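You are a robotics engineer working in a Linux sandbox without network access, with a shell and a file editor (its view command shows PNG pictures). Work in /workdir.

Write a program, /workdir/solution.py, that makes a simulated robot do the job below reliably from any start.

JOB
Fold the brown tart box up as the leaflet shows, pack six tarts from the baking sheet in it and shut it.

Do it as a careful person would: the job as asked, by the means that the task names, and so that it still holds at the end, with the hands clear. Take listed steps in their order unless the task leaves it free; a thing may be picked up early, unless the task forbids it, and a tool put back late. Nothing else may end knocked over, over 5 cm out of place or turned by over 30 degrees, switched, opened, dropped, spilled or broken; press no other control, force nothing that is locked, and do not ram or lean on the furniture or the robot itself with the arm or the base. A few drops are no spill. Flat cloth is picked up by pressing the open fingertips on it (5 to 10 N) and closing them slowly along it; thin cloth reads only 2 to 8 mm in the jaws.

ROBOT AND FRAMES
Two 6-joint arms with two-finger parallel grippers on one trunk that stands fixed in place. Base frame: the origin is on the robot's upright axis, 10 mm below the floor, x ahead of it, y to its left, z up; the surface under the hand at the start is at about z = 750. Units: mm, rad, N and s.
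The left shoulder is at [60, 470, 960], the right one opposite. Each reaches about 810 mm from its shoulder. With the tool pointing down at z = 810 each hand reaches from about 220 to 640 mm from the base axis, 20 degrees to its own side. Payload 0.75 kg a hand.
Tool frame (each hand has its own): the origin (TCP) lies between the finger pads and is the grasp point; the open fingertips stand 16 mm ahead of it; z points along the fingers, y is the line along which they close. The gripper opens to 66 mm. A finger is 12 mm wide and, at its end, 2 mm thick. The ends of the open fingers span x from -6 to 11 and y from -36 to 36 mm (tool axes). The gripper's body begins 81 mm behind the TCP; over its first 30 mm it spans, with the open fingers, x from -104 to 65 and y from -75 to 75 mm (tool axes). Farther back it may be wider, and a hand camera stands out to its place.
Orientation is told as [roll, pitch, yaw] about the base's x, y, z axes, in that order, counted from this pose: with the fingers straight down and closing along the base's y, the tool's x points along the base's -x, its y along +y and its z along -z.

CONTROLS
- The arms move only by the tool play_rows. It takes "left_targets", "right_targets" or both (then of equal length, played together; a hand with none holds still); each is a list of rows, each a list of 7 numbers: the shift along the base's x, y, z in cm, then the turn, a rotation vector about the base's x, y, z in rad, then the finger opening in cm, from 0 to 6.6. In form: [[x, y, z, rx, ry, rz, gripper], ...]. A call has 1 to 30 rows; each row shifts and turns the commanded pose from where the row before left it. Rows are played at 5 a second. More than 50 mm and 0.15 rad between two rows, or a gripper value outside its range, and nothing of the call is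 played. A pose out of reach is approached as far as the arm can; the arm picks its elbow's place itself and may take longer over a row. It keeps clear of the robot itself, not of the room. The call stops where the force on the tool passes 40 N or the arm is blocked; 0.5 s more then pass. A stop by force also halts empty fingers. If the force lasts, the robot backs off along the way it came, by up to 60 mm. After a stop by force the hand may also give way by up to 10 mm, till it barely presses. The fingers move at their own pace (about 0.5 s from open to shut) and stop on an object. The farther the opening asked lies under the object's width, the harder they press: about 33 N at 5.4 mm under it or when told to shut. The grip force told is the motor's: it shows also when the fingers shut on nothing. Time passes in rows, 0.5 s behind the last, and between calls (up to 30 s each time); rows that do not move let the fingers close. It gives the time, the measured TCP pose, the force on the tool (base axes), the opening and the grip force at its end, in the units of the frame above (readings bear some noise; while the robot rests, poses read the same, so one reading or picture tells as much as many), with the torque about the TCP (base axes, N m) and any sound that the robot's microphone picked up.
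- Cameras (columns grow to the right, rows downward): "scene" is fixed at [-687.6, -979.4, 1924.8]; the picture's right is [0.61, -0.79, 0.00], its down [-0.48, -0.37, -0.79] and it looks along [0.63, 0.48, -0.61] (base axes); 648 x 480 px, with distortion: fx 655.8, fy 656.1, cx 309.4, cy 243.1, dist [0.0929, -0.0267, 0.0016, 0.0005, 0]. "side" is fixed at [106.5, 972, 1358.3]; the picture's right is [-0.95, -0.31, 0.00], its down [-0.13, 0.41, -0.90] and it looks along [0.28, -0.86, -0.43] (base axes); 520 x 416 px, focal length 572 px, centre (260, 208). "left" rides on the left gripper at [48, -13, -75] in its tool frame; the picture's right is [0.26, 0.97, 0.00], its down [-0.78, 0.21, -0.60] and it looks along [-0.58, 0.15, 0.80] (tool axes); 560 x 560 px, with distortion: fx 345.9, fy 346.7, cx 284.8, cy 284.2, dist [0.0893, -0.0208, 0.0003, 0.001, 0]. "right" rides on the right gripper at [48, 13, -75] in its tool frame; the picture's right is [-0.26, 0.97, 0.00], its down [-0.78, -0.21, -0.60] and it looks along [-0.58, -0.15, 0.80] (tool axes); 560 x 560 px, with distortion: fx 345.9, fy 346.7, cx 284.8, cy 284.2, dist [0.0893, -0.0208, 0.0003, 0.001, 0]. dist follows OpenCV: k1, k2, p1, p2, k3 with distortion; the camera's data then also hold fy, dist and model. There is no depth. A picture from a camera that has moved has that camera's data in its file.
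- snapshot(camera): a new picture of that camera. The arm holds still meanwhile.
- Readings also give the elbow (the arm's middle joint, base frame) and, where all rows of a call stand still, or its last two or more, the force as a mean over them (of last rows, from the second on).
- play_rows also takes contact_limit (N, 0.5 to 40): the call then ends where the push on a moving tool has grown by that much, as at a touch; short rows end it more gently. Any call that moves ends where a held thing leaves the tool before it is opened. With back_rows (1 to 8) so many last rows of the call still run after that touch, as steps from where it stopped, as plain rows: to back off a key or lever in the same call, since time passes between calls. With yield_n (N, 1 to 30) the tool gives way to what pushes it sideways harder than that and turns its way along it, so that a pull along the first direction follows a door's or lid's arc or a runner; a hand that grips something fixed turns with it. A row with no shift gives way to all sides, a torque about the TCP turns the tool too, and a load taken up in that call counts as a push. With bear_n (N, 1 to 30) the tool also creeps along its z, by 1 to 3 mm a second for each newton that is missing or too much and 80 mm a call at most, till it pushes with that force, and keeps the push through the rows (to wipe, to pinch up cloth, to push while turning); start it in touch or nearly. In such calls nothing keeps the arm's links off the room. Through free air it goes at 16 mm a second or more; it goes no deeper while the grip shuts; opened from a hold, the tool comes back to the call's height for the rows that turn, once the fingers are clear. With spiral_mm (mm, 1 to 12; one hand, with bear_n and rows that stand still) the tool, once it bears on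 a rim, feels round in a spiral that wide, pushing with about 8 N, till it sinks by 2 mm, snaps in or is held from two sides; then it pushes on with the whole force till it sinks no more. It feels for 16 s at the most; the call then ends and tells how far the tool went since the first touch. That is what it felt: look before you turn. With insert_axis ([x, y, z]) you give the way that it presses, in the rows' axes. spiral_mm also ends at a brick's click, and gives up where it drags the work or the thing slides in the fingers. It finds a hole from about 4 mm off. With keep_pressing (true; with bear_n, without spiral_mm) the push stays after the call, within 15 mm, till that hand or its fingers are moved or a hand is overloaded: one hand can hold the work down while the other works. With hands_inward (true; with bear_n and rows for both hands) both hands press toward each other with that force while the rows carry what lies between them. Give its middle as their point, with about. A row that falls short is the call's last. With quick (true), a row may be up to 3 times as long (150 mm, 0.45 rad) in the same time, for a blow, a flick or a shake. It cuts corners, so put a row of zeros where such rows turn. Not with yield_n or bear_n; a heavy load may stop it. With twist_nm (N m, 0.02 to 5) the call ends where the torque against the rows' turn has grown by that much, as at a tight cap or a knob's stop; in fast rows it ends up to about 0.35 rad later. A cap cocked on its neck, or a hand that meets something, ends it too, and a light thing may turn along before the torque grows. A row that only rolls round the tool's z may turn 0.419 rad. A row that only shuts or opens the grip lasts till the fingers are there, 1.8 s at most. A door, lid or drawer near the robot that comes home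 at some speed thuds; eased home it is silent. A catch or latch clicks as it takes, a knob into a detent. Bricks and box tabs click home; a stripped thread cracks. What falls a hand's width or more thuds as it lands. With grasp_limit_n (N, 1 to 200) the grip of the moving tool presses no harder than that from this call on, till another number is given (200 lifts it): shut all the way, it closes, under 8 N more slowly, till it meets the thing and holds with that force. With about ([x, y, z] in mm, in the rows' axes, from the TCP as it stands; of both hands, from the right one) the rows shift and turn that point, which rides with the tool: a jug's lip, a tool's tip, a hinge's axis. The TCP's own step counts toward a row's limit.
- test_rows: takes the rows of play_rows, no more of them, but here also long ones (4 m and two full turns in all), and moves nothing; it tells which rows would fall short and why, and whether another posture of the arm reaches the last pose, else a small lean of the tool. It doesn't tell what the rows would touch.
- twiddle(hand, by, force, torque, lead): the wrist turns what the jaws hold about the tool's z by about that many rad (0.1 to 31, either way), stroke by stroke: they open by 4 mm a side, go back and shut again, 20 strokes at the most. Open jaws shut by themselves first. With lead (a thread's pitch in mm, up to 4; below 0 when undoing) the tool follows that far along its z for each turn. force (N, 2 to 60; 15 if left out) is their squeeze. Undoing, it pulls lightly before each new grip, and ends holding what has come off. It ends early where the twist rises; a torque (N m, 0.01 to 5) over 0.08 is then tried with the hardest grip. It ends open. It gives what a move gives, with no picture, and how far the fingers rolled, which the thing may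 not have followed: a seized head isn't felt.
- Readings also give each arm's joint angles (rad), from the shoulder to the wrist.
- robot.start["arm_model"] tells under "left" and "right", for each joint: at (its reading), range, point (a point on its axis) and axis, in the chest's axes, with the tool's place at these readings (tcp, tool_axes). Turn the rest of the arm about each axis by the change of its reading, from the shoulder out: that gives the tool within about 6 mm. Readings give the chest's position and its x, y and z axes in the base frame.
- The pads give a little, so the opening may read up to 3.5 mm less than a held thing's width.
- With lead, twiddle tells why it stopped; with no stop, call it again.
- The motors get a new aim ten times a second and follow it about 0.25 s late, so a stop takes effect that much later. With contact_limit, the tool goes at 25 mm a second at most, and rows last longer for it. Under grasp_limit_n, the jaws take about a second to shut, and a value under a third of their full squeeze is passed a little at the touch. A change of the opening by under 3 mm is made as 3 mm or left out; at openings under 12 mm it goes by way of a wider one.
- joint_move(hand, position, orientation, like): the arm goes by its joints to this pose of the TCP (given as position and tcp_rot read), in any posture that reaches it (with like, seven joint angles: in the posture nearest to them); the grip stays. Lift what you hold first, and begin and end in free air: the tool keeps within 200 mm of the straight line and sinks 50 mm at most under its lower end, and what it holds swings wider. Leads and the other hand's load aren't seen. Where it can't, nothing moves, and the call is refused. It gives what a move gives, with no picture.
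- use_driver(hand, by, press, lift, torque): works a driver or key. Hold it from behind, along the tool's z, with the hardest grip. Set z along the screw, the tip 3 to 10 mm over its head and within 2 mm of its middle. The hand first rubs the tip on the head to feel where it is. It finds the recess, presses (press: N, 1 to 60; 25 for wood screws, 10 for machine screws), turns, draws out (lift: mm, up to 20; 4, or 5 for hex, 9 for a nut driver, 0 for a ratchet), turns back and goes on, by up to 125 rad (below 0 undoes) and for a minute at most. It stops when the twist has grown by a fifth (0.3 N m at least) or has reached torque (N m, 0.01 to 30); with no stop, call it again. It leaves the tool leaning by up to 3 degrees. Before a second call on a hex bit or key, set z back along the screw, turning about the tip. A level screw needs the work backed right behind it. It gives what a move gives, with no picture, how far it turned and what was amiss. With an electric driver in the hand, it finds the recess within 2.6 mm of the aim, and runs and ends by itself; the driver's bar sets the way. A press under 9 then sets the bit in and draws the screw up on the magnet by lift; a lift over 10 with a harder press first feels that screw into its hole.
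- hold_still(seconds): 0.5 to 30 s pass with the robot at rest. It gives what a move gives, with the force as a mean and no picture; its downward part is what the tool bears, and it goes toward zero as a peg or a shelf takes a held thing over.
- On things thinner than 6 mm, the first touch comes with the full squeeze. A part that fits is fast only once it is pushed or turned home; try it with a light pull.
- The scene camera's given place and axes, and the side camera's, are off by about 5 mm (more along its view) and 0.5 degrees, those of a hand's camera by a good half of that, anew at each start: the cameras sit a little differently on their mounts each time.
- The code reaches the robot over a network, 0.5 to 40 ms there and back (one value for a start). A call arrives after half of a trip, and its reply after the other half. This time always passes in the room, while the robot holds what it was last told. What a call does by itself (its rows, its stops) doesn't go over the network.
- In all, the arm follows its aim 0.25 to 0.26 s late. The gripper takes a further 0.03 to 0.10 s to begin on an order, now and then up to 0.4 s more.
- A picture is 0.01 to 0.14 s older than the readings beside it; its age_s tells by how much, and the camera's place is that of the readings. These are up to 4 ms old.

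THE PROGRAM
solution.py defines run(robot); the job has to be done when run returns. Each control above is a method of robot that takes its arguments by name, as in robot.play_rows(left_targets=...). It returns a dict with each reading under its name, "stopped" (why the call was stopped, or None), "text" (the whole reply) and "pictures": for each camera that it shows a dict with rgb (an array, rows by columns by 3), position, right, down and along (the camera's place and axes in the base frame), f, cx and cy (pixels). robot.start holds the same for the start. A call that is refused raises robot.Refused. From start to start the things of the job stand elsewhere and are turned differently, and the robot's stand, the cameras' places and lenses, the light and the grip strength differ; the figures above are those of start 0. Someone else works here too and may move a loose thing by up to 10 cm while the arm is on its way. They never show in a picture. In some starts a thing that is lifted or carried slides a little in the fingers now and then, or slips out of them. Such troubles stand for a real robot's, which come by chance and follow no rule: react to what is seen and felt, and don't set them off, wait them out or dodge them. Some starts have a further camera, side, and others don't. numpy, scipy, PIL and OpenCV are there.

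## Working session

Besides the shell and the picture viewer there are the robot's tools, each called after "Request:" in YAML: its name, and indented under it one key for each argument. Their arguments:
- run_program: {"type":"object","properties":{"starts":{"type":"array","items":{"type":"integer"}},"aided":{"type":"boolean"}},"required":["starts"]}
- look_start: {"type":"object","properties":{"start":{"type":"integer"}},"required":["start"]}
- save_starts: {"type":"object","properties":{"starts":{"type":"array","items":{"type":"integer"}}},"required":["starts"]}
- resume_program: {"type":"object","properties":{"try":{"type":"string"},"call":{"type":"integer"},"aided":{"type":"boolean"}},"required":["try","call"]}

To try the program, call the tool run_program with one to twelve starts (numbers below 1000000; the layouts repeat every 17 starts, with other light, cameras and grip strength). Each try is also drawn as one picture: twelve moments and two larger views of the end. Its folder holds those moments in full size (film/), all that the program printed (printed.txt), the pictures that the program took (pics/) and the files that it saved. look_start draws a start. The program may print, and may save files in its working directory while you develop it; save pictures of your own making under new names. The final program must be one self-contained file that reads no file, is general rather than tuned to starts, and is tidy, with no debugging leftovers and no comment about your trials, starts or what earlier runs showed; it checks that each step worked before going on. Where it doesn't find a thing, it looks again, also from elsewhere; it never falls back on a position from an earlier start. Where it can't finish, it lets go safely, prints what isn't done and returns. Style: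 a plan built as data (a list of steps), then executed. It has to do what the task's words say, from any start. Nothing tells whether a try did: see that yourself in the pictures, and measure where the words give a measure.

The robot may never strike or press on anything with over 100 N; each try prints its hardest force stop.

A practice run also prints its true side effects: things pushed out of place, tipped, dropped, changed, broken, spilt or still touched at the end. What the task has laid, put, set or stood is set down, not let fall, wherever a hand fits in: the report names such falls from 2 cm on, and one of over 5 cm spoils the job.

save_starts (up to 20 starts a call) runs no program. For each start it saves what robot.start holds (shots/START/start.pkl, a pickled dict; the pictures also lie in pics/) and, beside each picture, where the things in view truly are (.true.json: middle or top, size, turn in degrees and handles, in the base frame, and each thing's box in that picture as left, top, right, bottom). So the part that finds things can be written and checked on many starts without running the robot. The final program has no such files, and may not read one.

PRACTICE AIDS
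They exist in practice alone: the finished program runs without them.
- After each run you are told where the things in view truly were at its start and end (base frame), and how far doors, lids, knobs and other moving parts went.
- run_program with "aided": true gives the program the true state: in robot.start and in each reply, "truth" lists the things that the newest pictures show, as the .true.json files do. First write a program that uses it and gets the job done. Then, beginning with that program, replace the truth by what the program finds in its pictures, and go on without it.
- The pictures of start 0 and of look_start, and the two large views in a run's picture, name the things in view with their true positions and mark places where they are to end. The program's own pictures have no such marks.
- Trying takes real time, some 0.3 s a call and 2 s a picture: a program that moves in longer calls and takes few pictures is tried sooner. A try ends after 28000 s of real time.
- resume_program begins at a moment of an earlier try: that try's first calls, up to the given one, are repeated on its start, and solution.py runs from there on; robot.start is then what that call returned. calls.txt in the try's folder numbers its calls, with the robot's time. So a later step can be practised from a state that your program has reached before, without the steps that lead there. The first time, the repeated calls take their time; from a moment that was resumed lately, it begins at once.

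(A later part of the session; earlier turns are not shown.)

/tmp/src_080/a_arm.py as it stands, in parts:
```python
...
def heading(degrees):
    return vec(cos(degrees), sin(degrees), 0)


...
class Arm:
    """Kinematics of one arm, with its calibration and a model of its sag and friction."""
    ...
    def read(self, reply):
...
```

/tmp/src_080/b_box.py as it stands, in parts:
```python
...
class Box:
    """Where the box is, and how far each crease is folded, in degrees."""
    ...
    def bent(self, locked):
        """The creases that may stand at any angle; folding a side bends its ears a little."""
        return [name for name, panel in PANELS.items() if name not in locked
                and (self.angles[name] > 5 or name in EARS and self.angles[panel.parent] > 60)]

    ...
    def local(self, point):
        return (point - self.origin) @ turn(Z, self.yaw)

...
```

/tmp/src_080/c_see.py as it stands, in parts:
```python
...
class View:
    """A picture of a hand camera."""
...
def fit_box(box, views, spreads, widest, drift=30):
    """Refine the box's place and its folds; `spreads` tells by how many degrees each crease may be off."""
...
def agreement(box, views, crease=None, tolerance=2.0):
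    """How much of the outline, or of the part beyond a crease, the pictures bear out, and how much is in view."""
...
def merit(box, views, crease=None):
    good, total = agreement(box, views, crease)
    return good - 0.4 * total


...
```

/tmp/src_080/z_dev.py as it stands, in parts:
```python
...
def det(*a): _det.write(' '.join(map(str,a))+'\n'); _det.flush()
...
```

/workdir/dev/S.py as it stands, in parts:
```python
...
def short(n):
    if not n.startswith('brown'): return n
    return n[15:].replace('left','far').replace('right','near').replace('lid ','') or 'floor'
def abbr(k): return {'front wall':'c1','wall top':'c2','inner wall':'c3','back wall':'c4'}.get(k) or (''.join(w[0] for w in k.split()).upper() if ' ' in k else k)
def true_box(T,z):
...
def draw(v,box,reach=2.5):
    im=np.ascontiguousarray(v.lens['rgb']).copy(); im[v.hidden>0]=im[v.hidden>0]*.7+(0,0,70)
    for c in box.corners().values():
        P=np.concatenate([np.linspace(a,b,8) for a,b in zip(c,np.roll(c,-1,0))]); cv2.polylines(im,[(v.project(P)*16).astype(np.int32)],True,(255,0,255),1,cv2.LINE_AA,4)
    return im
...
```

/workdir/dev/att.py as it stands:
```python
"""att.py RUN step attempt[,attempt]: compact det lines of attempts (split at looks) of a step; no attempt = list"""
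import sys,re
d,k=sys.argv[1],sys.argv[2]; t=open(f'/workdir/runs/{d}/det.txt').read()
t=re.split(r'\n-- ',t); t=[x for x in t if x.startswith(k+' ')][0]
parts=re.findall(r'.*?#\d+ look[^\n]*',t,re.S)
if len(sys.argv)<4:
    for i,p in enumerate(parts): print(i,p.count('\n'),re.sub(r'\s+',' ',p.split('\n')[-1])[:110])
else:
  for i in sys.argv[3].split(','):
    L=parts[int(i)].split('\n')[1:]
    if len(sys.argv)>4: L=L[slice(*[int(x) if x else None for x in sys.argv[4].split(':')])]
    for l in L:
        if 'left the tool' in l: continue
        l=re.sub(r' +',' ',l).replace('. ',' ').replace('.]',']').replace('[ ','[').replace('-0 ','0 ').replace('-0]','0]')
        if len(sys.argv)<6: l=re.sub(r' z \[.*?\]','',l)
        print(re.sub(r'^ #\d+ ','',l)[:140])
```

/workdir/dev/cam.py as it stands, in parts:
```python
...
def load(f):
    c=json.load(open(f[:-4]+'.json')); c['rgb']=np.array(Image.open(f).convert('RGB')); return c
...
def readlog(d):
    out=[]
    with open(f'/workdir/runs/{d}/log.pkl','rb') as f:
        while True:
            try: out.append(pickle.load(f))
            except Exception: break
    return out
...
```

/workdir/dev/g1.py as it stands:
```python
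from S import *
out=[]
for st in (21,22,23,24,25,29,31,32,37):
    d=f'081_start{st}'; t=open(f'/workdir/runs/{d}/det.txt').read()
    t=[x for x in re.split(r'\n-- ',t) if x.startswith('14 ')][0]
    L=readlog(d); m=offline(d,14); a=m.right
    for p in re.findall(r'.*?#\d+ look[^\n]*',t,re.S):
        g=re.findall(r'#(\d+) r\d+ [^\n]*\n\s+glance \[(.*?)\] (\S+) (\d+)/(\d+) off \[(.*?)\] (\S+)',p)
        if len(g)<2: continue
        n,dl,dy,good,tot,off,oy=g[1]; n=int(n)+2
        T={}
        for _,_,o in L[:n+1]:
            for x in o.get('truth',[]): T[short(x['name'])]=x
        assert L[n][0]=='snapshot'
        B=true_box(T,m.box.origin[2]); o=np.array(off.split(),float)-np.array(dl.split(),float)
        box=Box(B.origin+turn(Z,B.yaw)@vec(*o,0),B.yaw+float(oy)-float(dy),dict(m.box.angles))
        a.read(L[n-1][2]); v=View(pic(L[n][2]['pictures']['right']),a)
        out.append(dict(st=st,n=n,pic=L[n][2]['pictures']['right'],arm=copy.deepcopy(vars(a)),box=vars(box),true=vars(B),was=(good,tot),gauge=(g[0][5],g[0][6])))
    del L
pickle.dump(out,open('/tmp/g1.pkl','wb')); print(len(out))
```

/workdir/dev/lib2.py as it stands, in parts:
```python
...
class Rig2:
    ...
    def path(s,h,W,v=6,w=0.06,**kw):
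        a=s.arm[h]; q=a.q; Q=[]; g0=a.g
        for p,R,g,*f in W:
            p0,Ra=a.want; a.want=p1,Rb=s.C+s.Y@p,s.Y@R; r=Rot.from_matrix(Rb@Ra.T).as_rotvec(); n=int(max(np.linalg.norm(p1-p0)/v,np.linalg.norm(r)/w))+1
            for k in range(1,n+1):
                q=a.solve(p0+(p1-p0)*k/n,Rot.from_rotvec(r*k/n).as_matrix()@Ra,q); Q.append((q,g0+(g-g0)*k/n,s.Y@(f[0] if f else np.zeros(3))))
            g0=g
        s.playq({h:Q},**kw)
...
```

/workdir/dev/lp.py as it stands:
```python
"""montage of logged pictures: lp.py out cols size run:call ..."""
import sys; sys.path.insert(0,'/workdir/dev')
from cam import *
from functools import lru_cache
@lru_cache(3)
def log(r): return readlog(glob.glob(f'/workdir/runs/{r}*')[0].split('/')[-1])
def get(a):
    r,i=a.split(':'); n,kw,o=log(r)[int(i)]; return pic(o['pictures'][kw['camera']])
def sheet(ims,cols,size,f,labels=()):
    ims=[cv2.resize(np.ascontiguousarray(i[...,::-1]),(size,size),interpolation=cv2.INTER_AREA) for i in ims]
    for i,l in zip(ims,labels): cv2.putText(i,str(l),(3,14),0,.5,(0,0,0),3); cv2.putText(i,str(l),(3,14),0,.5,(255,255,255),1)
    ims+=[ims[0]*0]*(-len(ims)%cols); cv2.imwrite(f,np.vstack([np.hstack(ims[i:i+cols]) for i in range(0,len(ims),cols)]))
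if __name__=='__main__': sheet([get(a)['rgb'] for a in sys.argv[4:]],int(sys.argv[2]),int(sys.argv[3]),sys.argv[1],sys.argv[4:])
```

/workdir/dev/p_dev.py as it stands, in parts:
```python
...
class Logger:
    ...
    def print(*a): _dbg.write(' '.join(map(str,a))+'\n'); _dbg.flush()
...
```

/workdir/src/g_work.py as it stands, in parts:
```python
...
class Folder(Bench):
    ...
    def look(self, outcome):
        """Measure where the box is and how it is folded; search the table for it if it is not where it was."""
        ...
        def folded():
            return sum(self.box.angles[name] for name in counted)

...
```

```bash
cd /workdir/dev && sed -i "s/        assert L\[n\]\[0\]=='snapshot'/        if L[n][0]!='snapshot': print(st,n,len(L),[x[0] for x in L[n-3:n+4]]); continue/" g1.py && python3 g1.py
```

```text
29 968 1340 ['hold_still', 'snapshot', 'play_rows', 'play_rows', 'play_rows', 'play_rows', 'play_rows']
29 1032 1340 ['hold_still', 'snapshot', 'play_rows', 'play_rows', 'play_rows', 'play_rows', 'play_rows']
29 1077 1340 ['hold_still', 'snapshot', 'play_rows', 'play_rows', 'play_rows', 'play_rows', 'play_rows']
29 1139 1340 ['hold_still', 'snapshot', 'play_rows', 'play_rows', 'play_rows', 'play_rows', 'play_rows']
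29 1181 1340 ['hold_still', 'snapshot', 'play_rows', 'play_rows', 'play_rows', 'play_rows', 'play_rows']
29 1255 1340 ['hold_still', 'snapshot', 'play_rows', 'play_rows', 'play_rows', 'play_rows', 'play_rows']
29 1300 1340 ['hold_still', 'snapshot', 'play_rows', 'play_rows', 'play_rows', 'play_rows', 'play_rows']
41
```

```bash
cd /workdir/dev && cat > g2.py <<'EOF'
from S import *
G=pickle.load(open('/tmp/g1.pkl','rb'))
ims=[]
for g in G:
    a=Arm('right'); vars(a).update(g['arm']); v=View(pic(g['pic']),a); box=Box(**g['box']); B=Box(**g['true'])
    off=lambda b: '(%3.0f %3.0f %2.0f)'%(*B.local(b.origin)[:2],b.yaw-B.yaw)
    c2=5 if B.angles['wall top']<20 else 45
    exp=box.folded({'front wall':87,'wall top':c2,'inner wall':(112 if c2<20 else 124)-c2})
    t0=time.time(); res=[]
    for dy,da in ((0,0),(10,0),(-10,0),(7,6),(-7,-6)):
        s=replace(exp,origin=exp.origin+dy*heading(exp.yaw+90),yaw=exp.yaw+da)
        b=fit_box(s,[v],dict.fromkeys(exp.bent(()),3),12,2); res.append((merit(b,[v]),agreement(b,[v],tolerance=2.5),b))
    best=max(res,key=lambda r:r[0]); t1=time.time()-t0
    w=fit_box(exp,[v],dict.fromkeys(exp.bent(()),5),30,10); 
    print(g['st'],g['n'],'/'.join(g['was']),'gauge',g['gauge'][0],'c',[round(B.angles[k]) for k in ('front wall','wall top','inner wall')],'bel',off(box),'| one %.0f/%.0f'%res[0][1],off(res[0][2]),'| multi %.0f/%.0f'%best[1],off(best[2]),'| wide %.0f/%.0f'%agreement(w,[v],tolerance=2.5),off(w))
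    if len(ims)<6 and int(g['was'][0])<22: ims.append(draw(v,best[2]))
print(t1)
sheet(ims,3,420,'/tmp/a.png')
EOF
python3 g2.py | sed 's/  */ /g'
```

```text
21 1064 100/128 gauge 8. 9. c [88, 6, 113] bel ( 8 9 0) | one 101/142 ( 9 7 -0) | multi 101/142 ( 9 7 -0) | wide 114/172 ( 9 6 -0)
22 1115 19/86 gauge -2. 4. c [84, 4, 117] bel ( -1 11 -0) | one 113/167 ( -2 3 0) | multi 113/167 ( -2 3 0) | wide 126/169 ( -1 2 0)
22 1141 20/85 gauge -0. 4. c [85, 4, 116] bel ( -2 9 -1) | one 112/152 ( -2 3 -1) | multi 112/152 ( -2 3 -1) | wide 121/168 ( -1 2 -0)
22 1196 70/83 gauge -1. -1. c [87, 64, 75] bel ( -0 0 1) | one 78/124 ( 0 1 1) | multi 78/124 ( 0 1 1) | wide 119/143 ( 1 3 0)
22 1254 69/83 gauge -1. 0. c [84, 54, 70] bel ( 0 4 1) | one 93/122 ( -0 3 -0) | multi 93/122 ( -0 3 -0) | wide 78/89 ( 0 1 -0)
22 1309 71/82 gauge -1. -1. c [85, 55, 70] bel ( 0 3 1) | one 81/94 ( 0 2 1) | multi 81/94 ( 0 2 1) | wide 126/142 ( 0 5 0)
23 1014 104/129 gauge 4. 3. c [84, 6, 116] bel ( 4 4 0) | one 132/179 ( 4 3 0) | multi 132/179 ( 4 3 0) | wide 97/122 ( 5 1 0)
23 1069 75/90 gauge 4. -2. c [84, 47, 78] bel ( 3 -2 -0) | one 88/102 ( 4 0 0) | multi 88/102 ( 4 0 0) | wide 89/103 ( 4 0 0)
23 1127 88/104 gauge 3. 0. c [84, 53, 73] bel ( 4 1 1) | one 89/104 ( 4 1 0) | multi 89/104 ( 4 1 0) | wide 88/103 ( 4 1 0)
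23 1185 77/101 gauge 3. -1. c [85, 54, 74] bel ( 4 -1 0) | one 90/104 ( 5 0 0) | multi 90/104 ( 5 0 0) | wide 91/104 ( 5 0 0)
23 1258 87/103 gauge 3. -0. c [85, 54, 74] bel ( 4 1 0) | one 90/102 ( 5 1 0) | multi 90/102 ( 5 1 0) | wide 90/102 ( 5 1 0)
23 1316 90/104 gauge 3. -1. c [85, 53, 73] bel ( 3 2 -0) | one 90/103 ( 5 1 -0) | multi 90/103 ( 5 1 -0) | wide 90/103 ( 5 1 -0)
23 1390 88/103 gauge 3. 1. c [84, 51, 75] bel ( 3 4 -1) | one 90/105 ( 4 3 -1) | multi 90/105 ( 4 3 -1) | wide 88/103 ( 5 1 -1)
24 1270 24/83 gauge 2. 4. c [90, 6, 107] bel ( -3 -13 2) | one 13/107 ( -4 -11 2) | multi 65/115 ( -4 -2 1) | wide 104/137 ( 3 0 0)
24 1325 8/93 gauge 2. 3. c [87, 60, 79] bel ( 10 11 8) | one 7/92 ( 8 11 8) | multi 80/139 ( 11 2 0) | wide 99/123 ( 2 3 -1)
24 1367 71/88 gauge 2. 1. c [87, 58, 78] bel ( 4 4 1) | one 62/111 ( 2 3 -0) | multi 72/88 ( 2 -4 -0) | wide 79/124 ( 2 3 -0)
24 1422 1/91 gauge 2. 2. c [86, 53, 75] bel ( 5 36 18) | one 0/96 ( 5 36 18) | multi 2/91 ( 3 42 24) | wide 1/116 ( 6 33 18)
24 1464 6/87 gauge 2. 2. c [87, 56, 76] bel ( 10 15 9) | one 7/91 ( 8 15 9) | multi 77/139 ( 10 2 1) | wide 7/91 ( 4 23 8)
24 1491 10/87 gauge 2. 2. c [86, 57, 76] bel ( 9 10 6) | one 8/91 ( 7 10 6) | multi 92/134 ( 9 3 -1) | wide 106/130 ( -3 3 -1)
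24 1549 75/89 gauge 2. 1. c [86, 52, 77] bel ( 3 1 0) | one 78/91 ( 3 2 0) | multi 78/91 ( 3 2 0) | wide 80/92 ( 3 2 0)
25 846 25/85 gauge -5. -0. c [86, 4, 116] bel ( -3 4 -0) | one 129/156 ( -4 0 -0) | multi 129/156 ( -4 0 -0) | wide 128/168 ( -4 0 -0)
25 909 70/85 gauge -5. -3. c [85, 54, 74] bel ( -3 -4 1) | one 107/143 ( -4 2 -0) | multi 107/143 ( -4 2 -0) | wide 132/141 ( -1 2 -0)
25 967 70/83 gauge -4. -3. c [86, 56, 74] bel ( -3 -1 0) | one 105/122 ( -4 1 -0) | multi 105/122 ( -4 1 -0) | wide 112/141 ( -1 2 -0)
25 1025 73/84 gauge -5. -1. c [83, 48, 77] bel ( -5 2 0) | one 85/92 ( -4 2 0) | multi 85/92 ( -4 2 0) | wide 112/142 ( -5 5 0)
31 1020 15/90 gauge 1. 5. c [81, 4, 116] bel ( -1 -9 4) | one 9/167 ( 1 -10 3) | multi 64/130 ( -2 2 3) | wide 122/134 ( 1 6 1)
31 1062 15/88 gauge 1. 5. c [82, 4, 117] bel ( -3 -11 4) | one 6/149 ( -1 -12 4) | multi 49/128 ( -3 -0 3) | wide 124/135 ( 1 6 0)
31 1103 12/88 gauge 1. 2. c [80, 29, 92] bel ( -1 -14 3) | one 14/99 ( 0 -14 3) | multi 25/99 ( 0 -2 3) | wide 93/105 ( 1 4 0)
31 1161 74/86 gauge -1. 2. c [82, 55, 72] bel ( 0 5 1) | one 90/136 ( 1 8 0) | multi 90/136 ( 1 8 0) | wide 104/128 ( 1 7 0)
31 1221 72/87 gauge 1. -0. c [82, 56, 72] bel ( 2 4 2) | one 89/136 ( 1 9 0) | multi 89/136 ( 1 9 0) | wide 107/148 ( 1 9 0)
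31 1276 75/87 gauge 1. 1. c [82, 56, 72] bel ( 2 4 1) | one 84/134 ( 0 9 0) | multi 84/134 ( 0 9 0) | wide 95/130 ( 1 8 0)
31 1332 76/91 gauge 0. 0. c [82, 51, 75] bel ( -1 -4 2) | one 30/103 ( 1 -1 2) | multi 75/102 ( 1 6 0) | wide 136/159 ( 0 11 0)
32 981 1/100 gauge 1. 3. c [87, 5, 122] bel ( 1 37 17) | one 2/128 ( 1 37 17) | multi 1/118 ( -1 43 23) | wide 3/126 ( -0 36 18)
32 1022 19/80 gauge -0. 4. c [86, 4, 116] bel ( -0 9 -0) | one 115/171 ( -1 3 -0) | multi 115/171 ( -1 3 -0) | wide 136/174 ( 1 2 0)
32 1048 2/88 gauge 0. 4. c [86, 5, 120] bel ( -5 27 19) | one 2/126 ( -4 27 19) | multi 1/122 ( -7 34 25) | wide 2/129 ( -7 31 18)
32 1118 1/98 gauge 0. 2. c [86, 5, 119] bel ( -9 12 15) | one 1/121 ( -9 11 15) | multi 10/122 ( -7 4 9) | wide 7/131 ( -8 4 14)
32 1159 16/89 gauge -0. 4. c [86, 4, 114] bel ( -1 -14 4) | one 17/132 ( 1 -14 3) | multi 55/127 ( -2 -1 3) | wide 107/138 ( 0 4 0)
32 1215 20/76 gauge 0. 4. c [86, 4, 115] bel ( 0 11 -1) | one 16/106 ( 1 11 -1) | multi 122/172 ( -1 2 -1) | wide 132/171 ( -0 2 -0)
32 1242 21/82 gauge -1. 4. c [88, 4, 114] bel ( -1 8 -0) | one 124/171 ( -1 2 -1) | multi 124/171 ( -1 2 -1) | wide 133/172 ( -0 1 0)
37 1248 12/100 gauge -1. -1. c [87, 6, 114] bel ( 5 5 4) | one 9/126 ( 5 5 4) | multi 110/167 ( 4 -2 -1) | wide 128/164 ( -2 -2 -1)
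37 1291 14/89 gauge -2. 1. c [87, 6, 114] bel ( 3 4 4) | one 15/144 ( 2 2 4) | multi 121/170 ( 2 -2 -1) | wide 131/171 ( -2 -3 -1)
37 1319 17/89 gauge -1. 1. c [86, 5, 115] bel ( 3 -4 6) | one 18/130 ( 3 -4 6) | multi 98/123 ( 0 -8 -1) | wide 116/178 ( -1 -2 -1)
0.17290925979614258
```

```bash
cd /workdir && python3 dev/att.py 081_start31 14 2 0:18 z; python3 dev/att.py 081_start31 14 | head -3; python3 - <<'EOF'
import sys; sys.path.insert(0,'dev')
from S import *
L=readlog('081_start31')
for i in range(1004,1021):
    T={short(t['name']):t for t in L[i][2].get('truth',[])}
    print(i,L[i][0],T['floor']['centre'] if 'floor' in T else None,T['floor']['yaw'] if 'floor' in T else '', T['floor']['tilt'] if 'floor' in T else '')
EOF
```

```text
l0 [-96 198 195] e [0 1 0] z [195.2 195.2] F [-6 4 2] g 0/0 25 
r1 [13 94 89] e [1 0 3] z [87.3 90.4] F [-5 -7 1] g 66/66 0 
 glance [-0.4 3.4] 0.0 150/151 off [1 5] -0
r2 [12 92 24] e [0 -2 3] z [22.1 25.2] F [2 0 3] g 66/66 0 
r3 [12 85 2] e [0 -2 1] z [-0.5 2.6] F [1 2 10] g 63/62 0 O [0 0 1.1]
r4 [12 84 2] e [0 -2 0] z [-0.5 2.4] F [-2 -2 13] g 64/62 1 
r5 [12 82 5] e [0 -2 -1] z [2.4 6 ] F [5 10 15] g 58/56 0 c1=54 box=(386,-227,-15)
r6 [12 76 8] e [0 -5 -1] z [2.5 10.5] F [4 11 14] g 50/51 0 c1=68 c2=1 FFE=87 box=(386,-228,-15)
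r7 [10 73 17] e [-2 -7 -2] z [3 28.1] F [2 6 20] g 54/55 0 c1=80 FFE=89 FS=87 NFE=88 box=(385,-230,-15)
r8 [10 70 20] e [-2 -7 -2] z [3.2 34.9] F [1 6 22] g 53/55 0 c1=87 NFE=89
l9 [-75 54 79] e [-4 2 -3] z [79 79] F [-5 5 4] g 0/0 24 
l10 [-78 46 57] e [-7 -6 2] z [56.6 56.6] F [-5 3 17] g 0/0 24 c2=4 c3=116
r11 [9 80 32] e [-3 -1 1] z [10.4 52.2] F [2 1 -6] g 66/66 0 
r12 [11 24 167] e [-1 -1 1] z [145.1 187.1] F [0 1 -6] g 66/66 0 c1=81 FS=88 box=(393,-213,-19)
r13 [62 73 118] e [0 -2 2] z [116.5 116.7] F [-7 -8 0] g 58/58 0 NS=88 box=(393,-212,-19)
 glance [2.4 -0.6] -0.6 15/90 off [1 -10] 3
 !! back off: Stopped('the box has moved')
#1029 look [401 -190] -9 434/636 off [1 2] 0 c1=96(49) c2=70(2) c3=83(88) NFE=97(87)
0 9 #975 look [ 387. -230.] -15 600/659 off [2. 2.] -0 c1=43(47) c2=35(1) c3=52(82)
1 15 #1001 look [ 388. -224.] -15 564/610 off [1. 2.] -0 c1=47(50) c2=35(2) c3=58(88)
2 18 #1029 look [ 401. -190.] -9 434/636 off [1. 2.] 0 c1=96(49) c2=70(2) c3=83(88) NFE=97(87)
1004 play_rows [387.0, -226.0, 744.0] 165.0 0
1005 hold_still [387.0, -226.0, 744.0] 165.0 0
1006 snapshot [387.0, -226.0, 744.0] 165.0 0
1007 play_rows [387.0, -226.0, 744.0] 165.0 0
1008 play_rows [387.0, -226.0, 744.0] 165.0 0
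1009 play_rows [387.0, -226.0, 744.0] 165.0 0
1010 play_rows [386.0, -227.0, 744.0] 165.0 0
1011 play_rows [386.0, -228.0, 744.0] 165.0 0
1012 play_rows [385.0, -230.0, 744.0] 165.0 0
1013 play_rows [385.0, -230.0, 744.0] 165.0 0
1014 play_rows [385.0, -230.0, 744.0] 165.0 0
1015 play_rows [385.0, -230.0, 744.0] 165.0 0
1016 play_rows [385.0, -230.0, 744.0] 165.0 0
1017 play_rows [393.0, -213.0, 744.0] 161.0 0
1018 play_rows [393.0, -212.0, 744.0] 161.0 0
1019 hold_still [393.0, -212.0, 744.0] 161.0 0
1020 snapshot [393.0, -212.0, 744.0] 161.0 0
```

```bash
cd /workdir && python3 - <<'EOF'
import re,glob
for d in sorted(glob.glob('runs/081_start*')):
    t=open(d+'/det.txt').read(); o=[]
    for x in re.split(r'\n-- ',t):
        for p in re.findall(r'.*?#\d+ look[^\n]*',x,re.S):
            g=[int(a) for a in re.findall(r' g (\d+)/48 ',p)]
            if len(g)>3 and x.split()[0] in('1','2','16','18'): o.append(x.split()[0]+':'+','.join(map(str,g[:-1][::7]+g[-2:-1]))+f'({len(g)})')
    print(d[-2:],' '.join(o))
EOF
python3 dev/att.py 081_start19 1 | head -3;  python3 dev/att.py 081_start21 8 0 0:14 z
```

```text
19 1:62,61,61,60(22) 1:60,60,59,59,58,58(30) 2:61,61,61,60,60(27) 2:61,61,61,59,59,52,52(39)
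21 1:60,59,59,59,58,58(32) 2:62,62,62,61,61(25) 2:61,60,60,58,58,57(32) 2:64,63,63,63,62,59,59(37) 16:59,59,58,58(16) 16:59,59,58,58,58,57,57(37) 18:60,60,59,59,59,56(36)
22 1:59,59,59(9) 1:60,59,59,59,58,58(30) 1:56,56,56(9) 1:62,62,62,61,60,60,60(38) 2:64,63,63,63,63(25) 2:63,62,62,62,61,57(33) 16:60,60,59,59,58,58,58(38) 18:61,61,60,60,60,58,58(39)
23 1:63,62,62,61,61,60(32) 2:62,62,62,61(18) 2:62,61,61,61,60,57(32)
24 1:62,62,61,61,61(26) 1:62,62,61,61,60,52,52(42) 2:62,62,62,62(20) 2:62,62,62,62(19) 2:64,63,63,63(16) 2:61,60,60,60,60(29) 2:62,62,62,62,61,58,52(39)
25 1:61,60,60,60,59,59(32) 2:62,61,61,61,60,54,53(41) 16:62,61,61,60,60,59(36) 18:62,61,61,61,60,60,52(42)
29 1:60,60,60,59,59(27) 1:60,60,59,58,58,52,52(42) 2:60,60,59,59,59,54,54(37)
31 1:59,58,58,58,58(25) 1:61,61,60,60,57,57(32) 1:57,56,56,56,56,55,52(39) 2:62,62,62,61,60,60(30) 2:62,62,61,61,60,60,52(40) 16:62,62,61,55(22) 16:59,58,58,58,58,54,52(42) 18:63,62,62,62,62(23) 18:64,63,63,63,62,56,52(43)
32 1:59,59,58,58,58(28) 1:58,58,58,57,57,56,56(38) 2:64,63,63,63,55(24) 2:65,64,64,64,63,61,61(37)
33 1:58,57,57,56,56,56(32) 1:56,56,56,55,55,54,54(38) 2:65,64,64,64,64(26) 2:63,62,62,62,61,56,52(40)
37 1:61,61,60,60,60(26) 1:61,60,60,60,59,59(32) 2:62,61,55(14) 2:61,61,61(13) 2:64,64,63,63,63(26) 2:60,59,59(15) 2:62,62,62,62,62(27) 2:62,62,62,62,60,60(35) 16:61,60,60,60,59,58(36) 18:62,61,61,61,60,58(34)
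43 1:59,59,58,58,58,57(33) 2:62,62,62,61,61,60(33)
0 37 #133 look [ 327. -305.] -24 319/319 off [-1. -1.] -0 FS=2(2)
1 44 #185 look [ 320. -302.] -25 318/318 off [-1. -1.] -1 FS=9(9)
2 9 #201 look [ 319. -300.] -26 308/310 off [-1. -1.] -1 FS=32(32)
r0 [-2 168 76] e [-2 2 -1] z [74.3 76.9] F [-8 -10 0] g 51/51 0 
 glance [0.5 0.5] 0.2 58/61 off [10 3] 1
r1 [-1 166 6] e [-1 0 -3] z [4.2 7 ] F [-2 -3 3] g 51/51 0 
r2 [-1 166 1] e [-1 2 0] z [0.2 2.6] F [0 0 12] g 51/51 0 c3=15 c2=-1 O [0 0 0]
r3 [0 165 1] e [0 2 0] z [0.4 2.4] F [5 13 15] g 45/45 0 c3=13 c2=-3 c1=-1 box=(358,-186,3)
r4 [-1 154 20] e [-1 -1 1] z [4.8 34.4] F [0 7 27] g 44/34 8 c3=52 c2=2 c1=0 box=(360,-188,5)
r6 [0 156 21] e [0 -4 -2] z [2.9 39.1] F [-4 -4 11] g 53/55 0 c3=26 c2=0 box=(360,-188,4)
r7 [-2 174 77] e [-2 1 -1] z [76.6 76.9] F [-7 -10 1] g 66/66 0 
#772 look [370 -185] 4 460/480 off [10 3] 0 c2=15(-0) c3=11(26)
```

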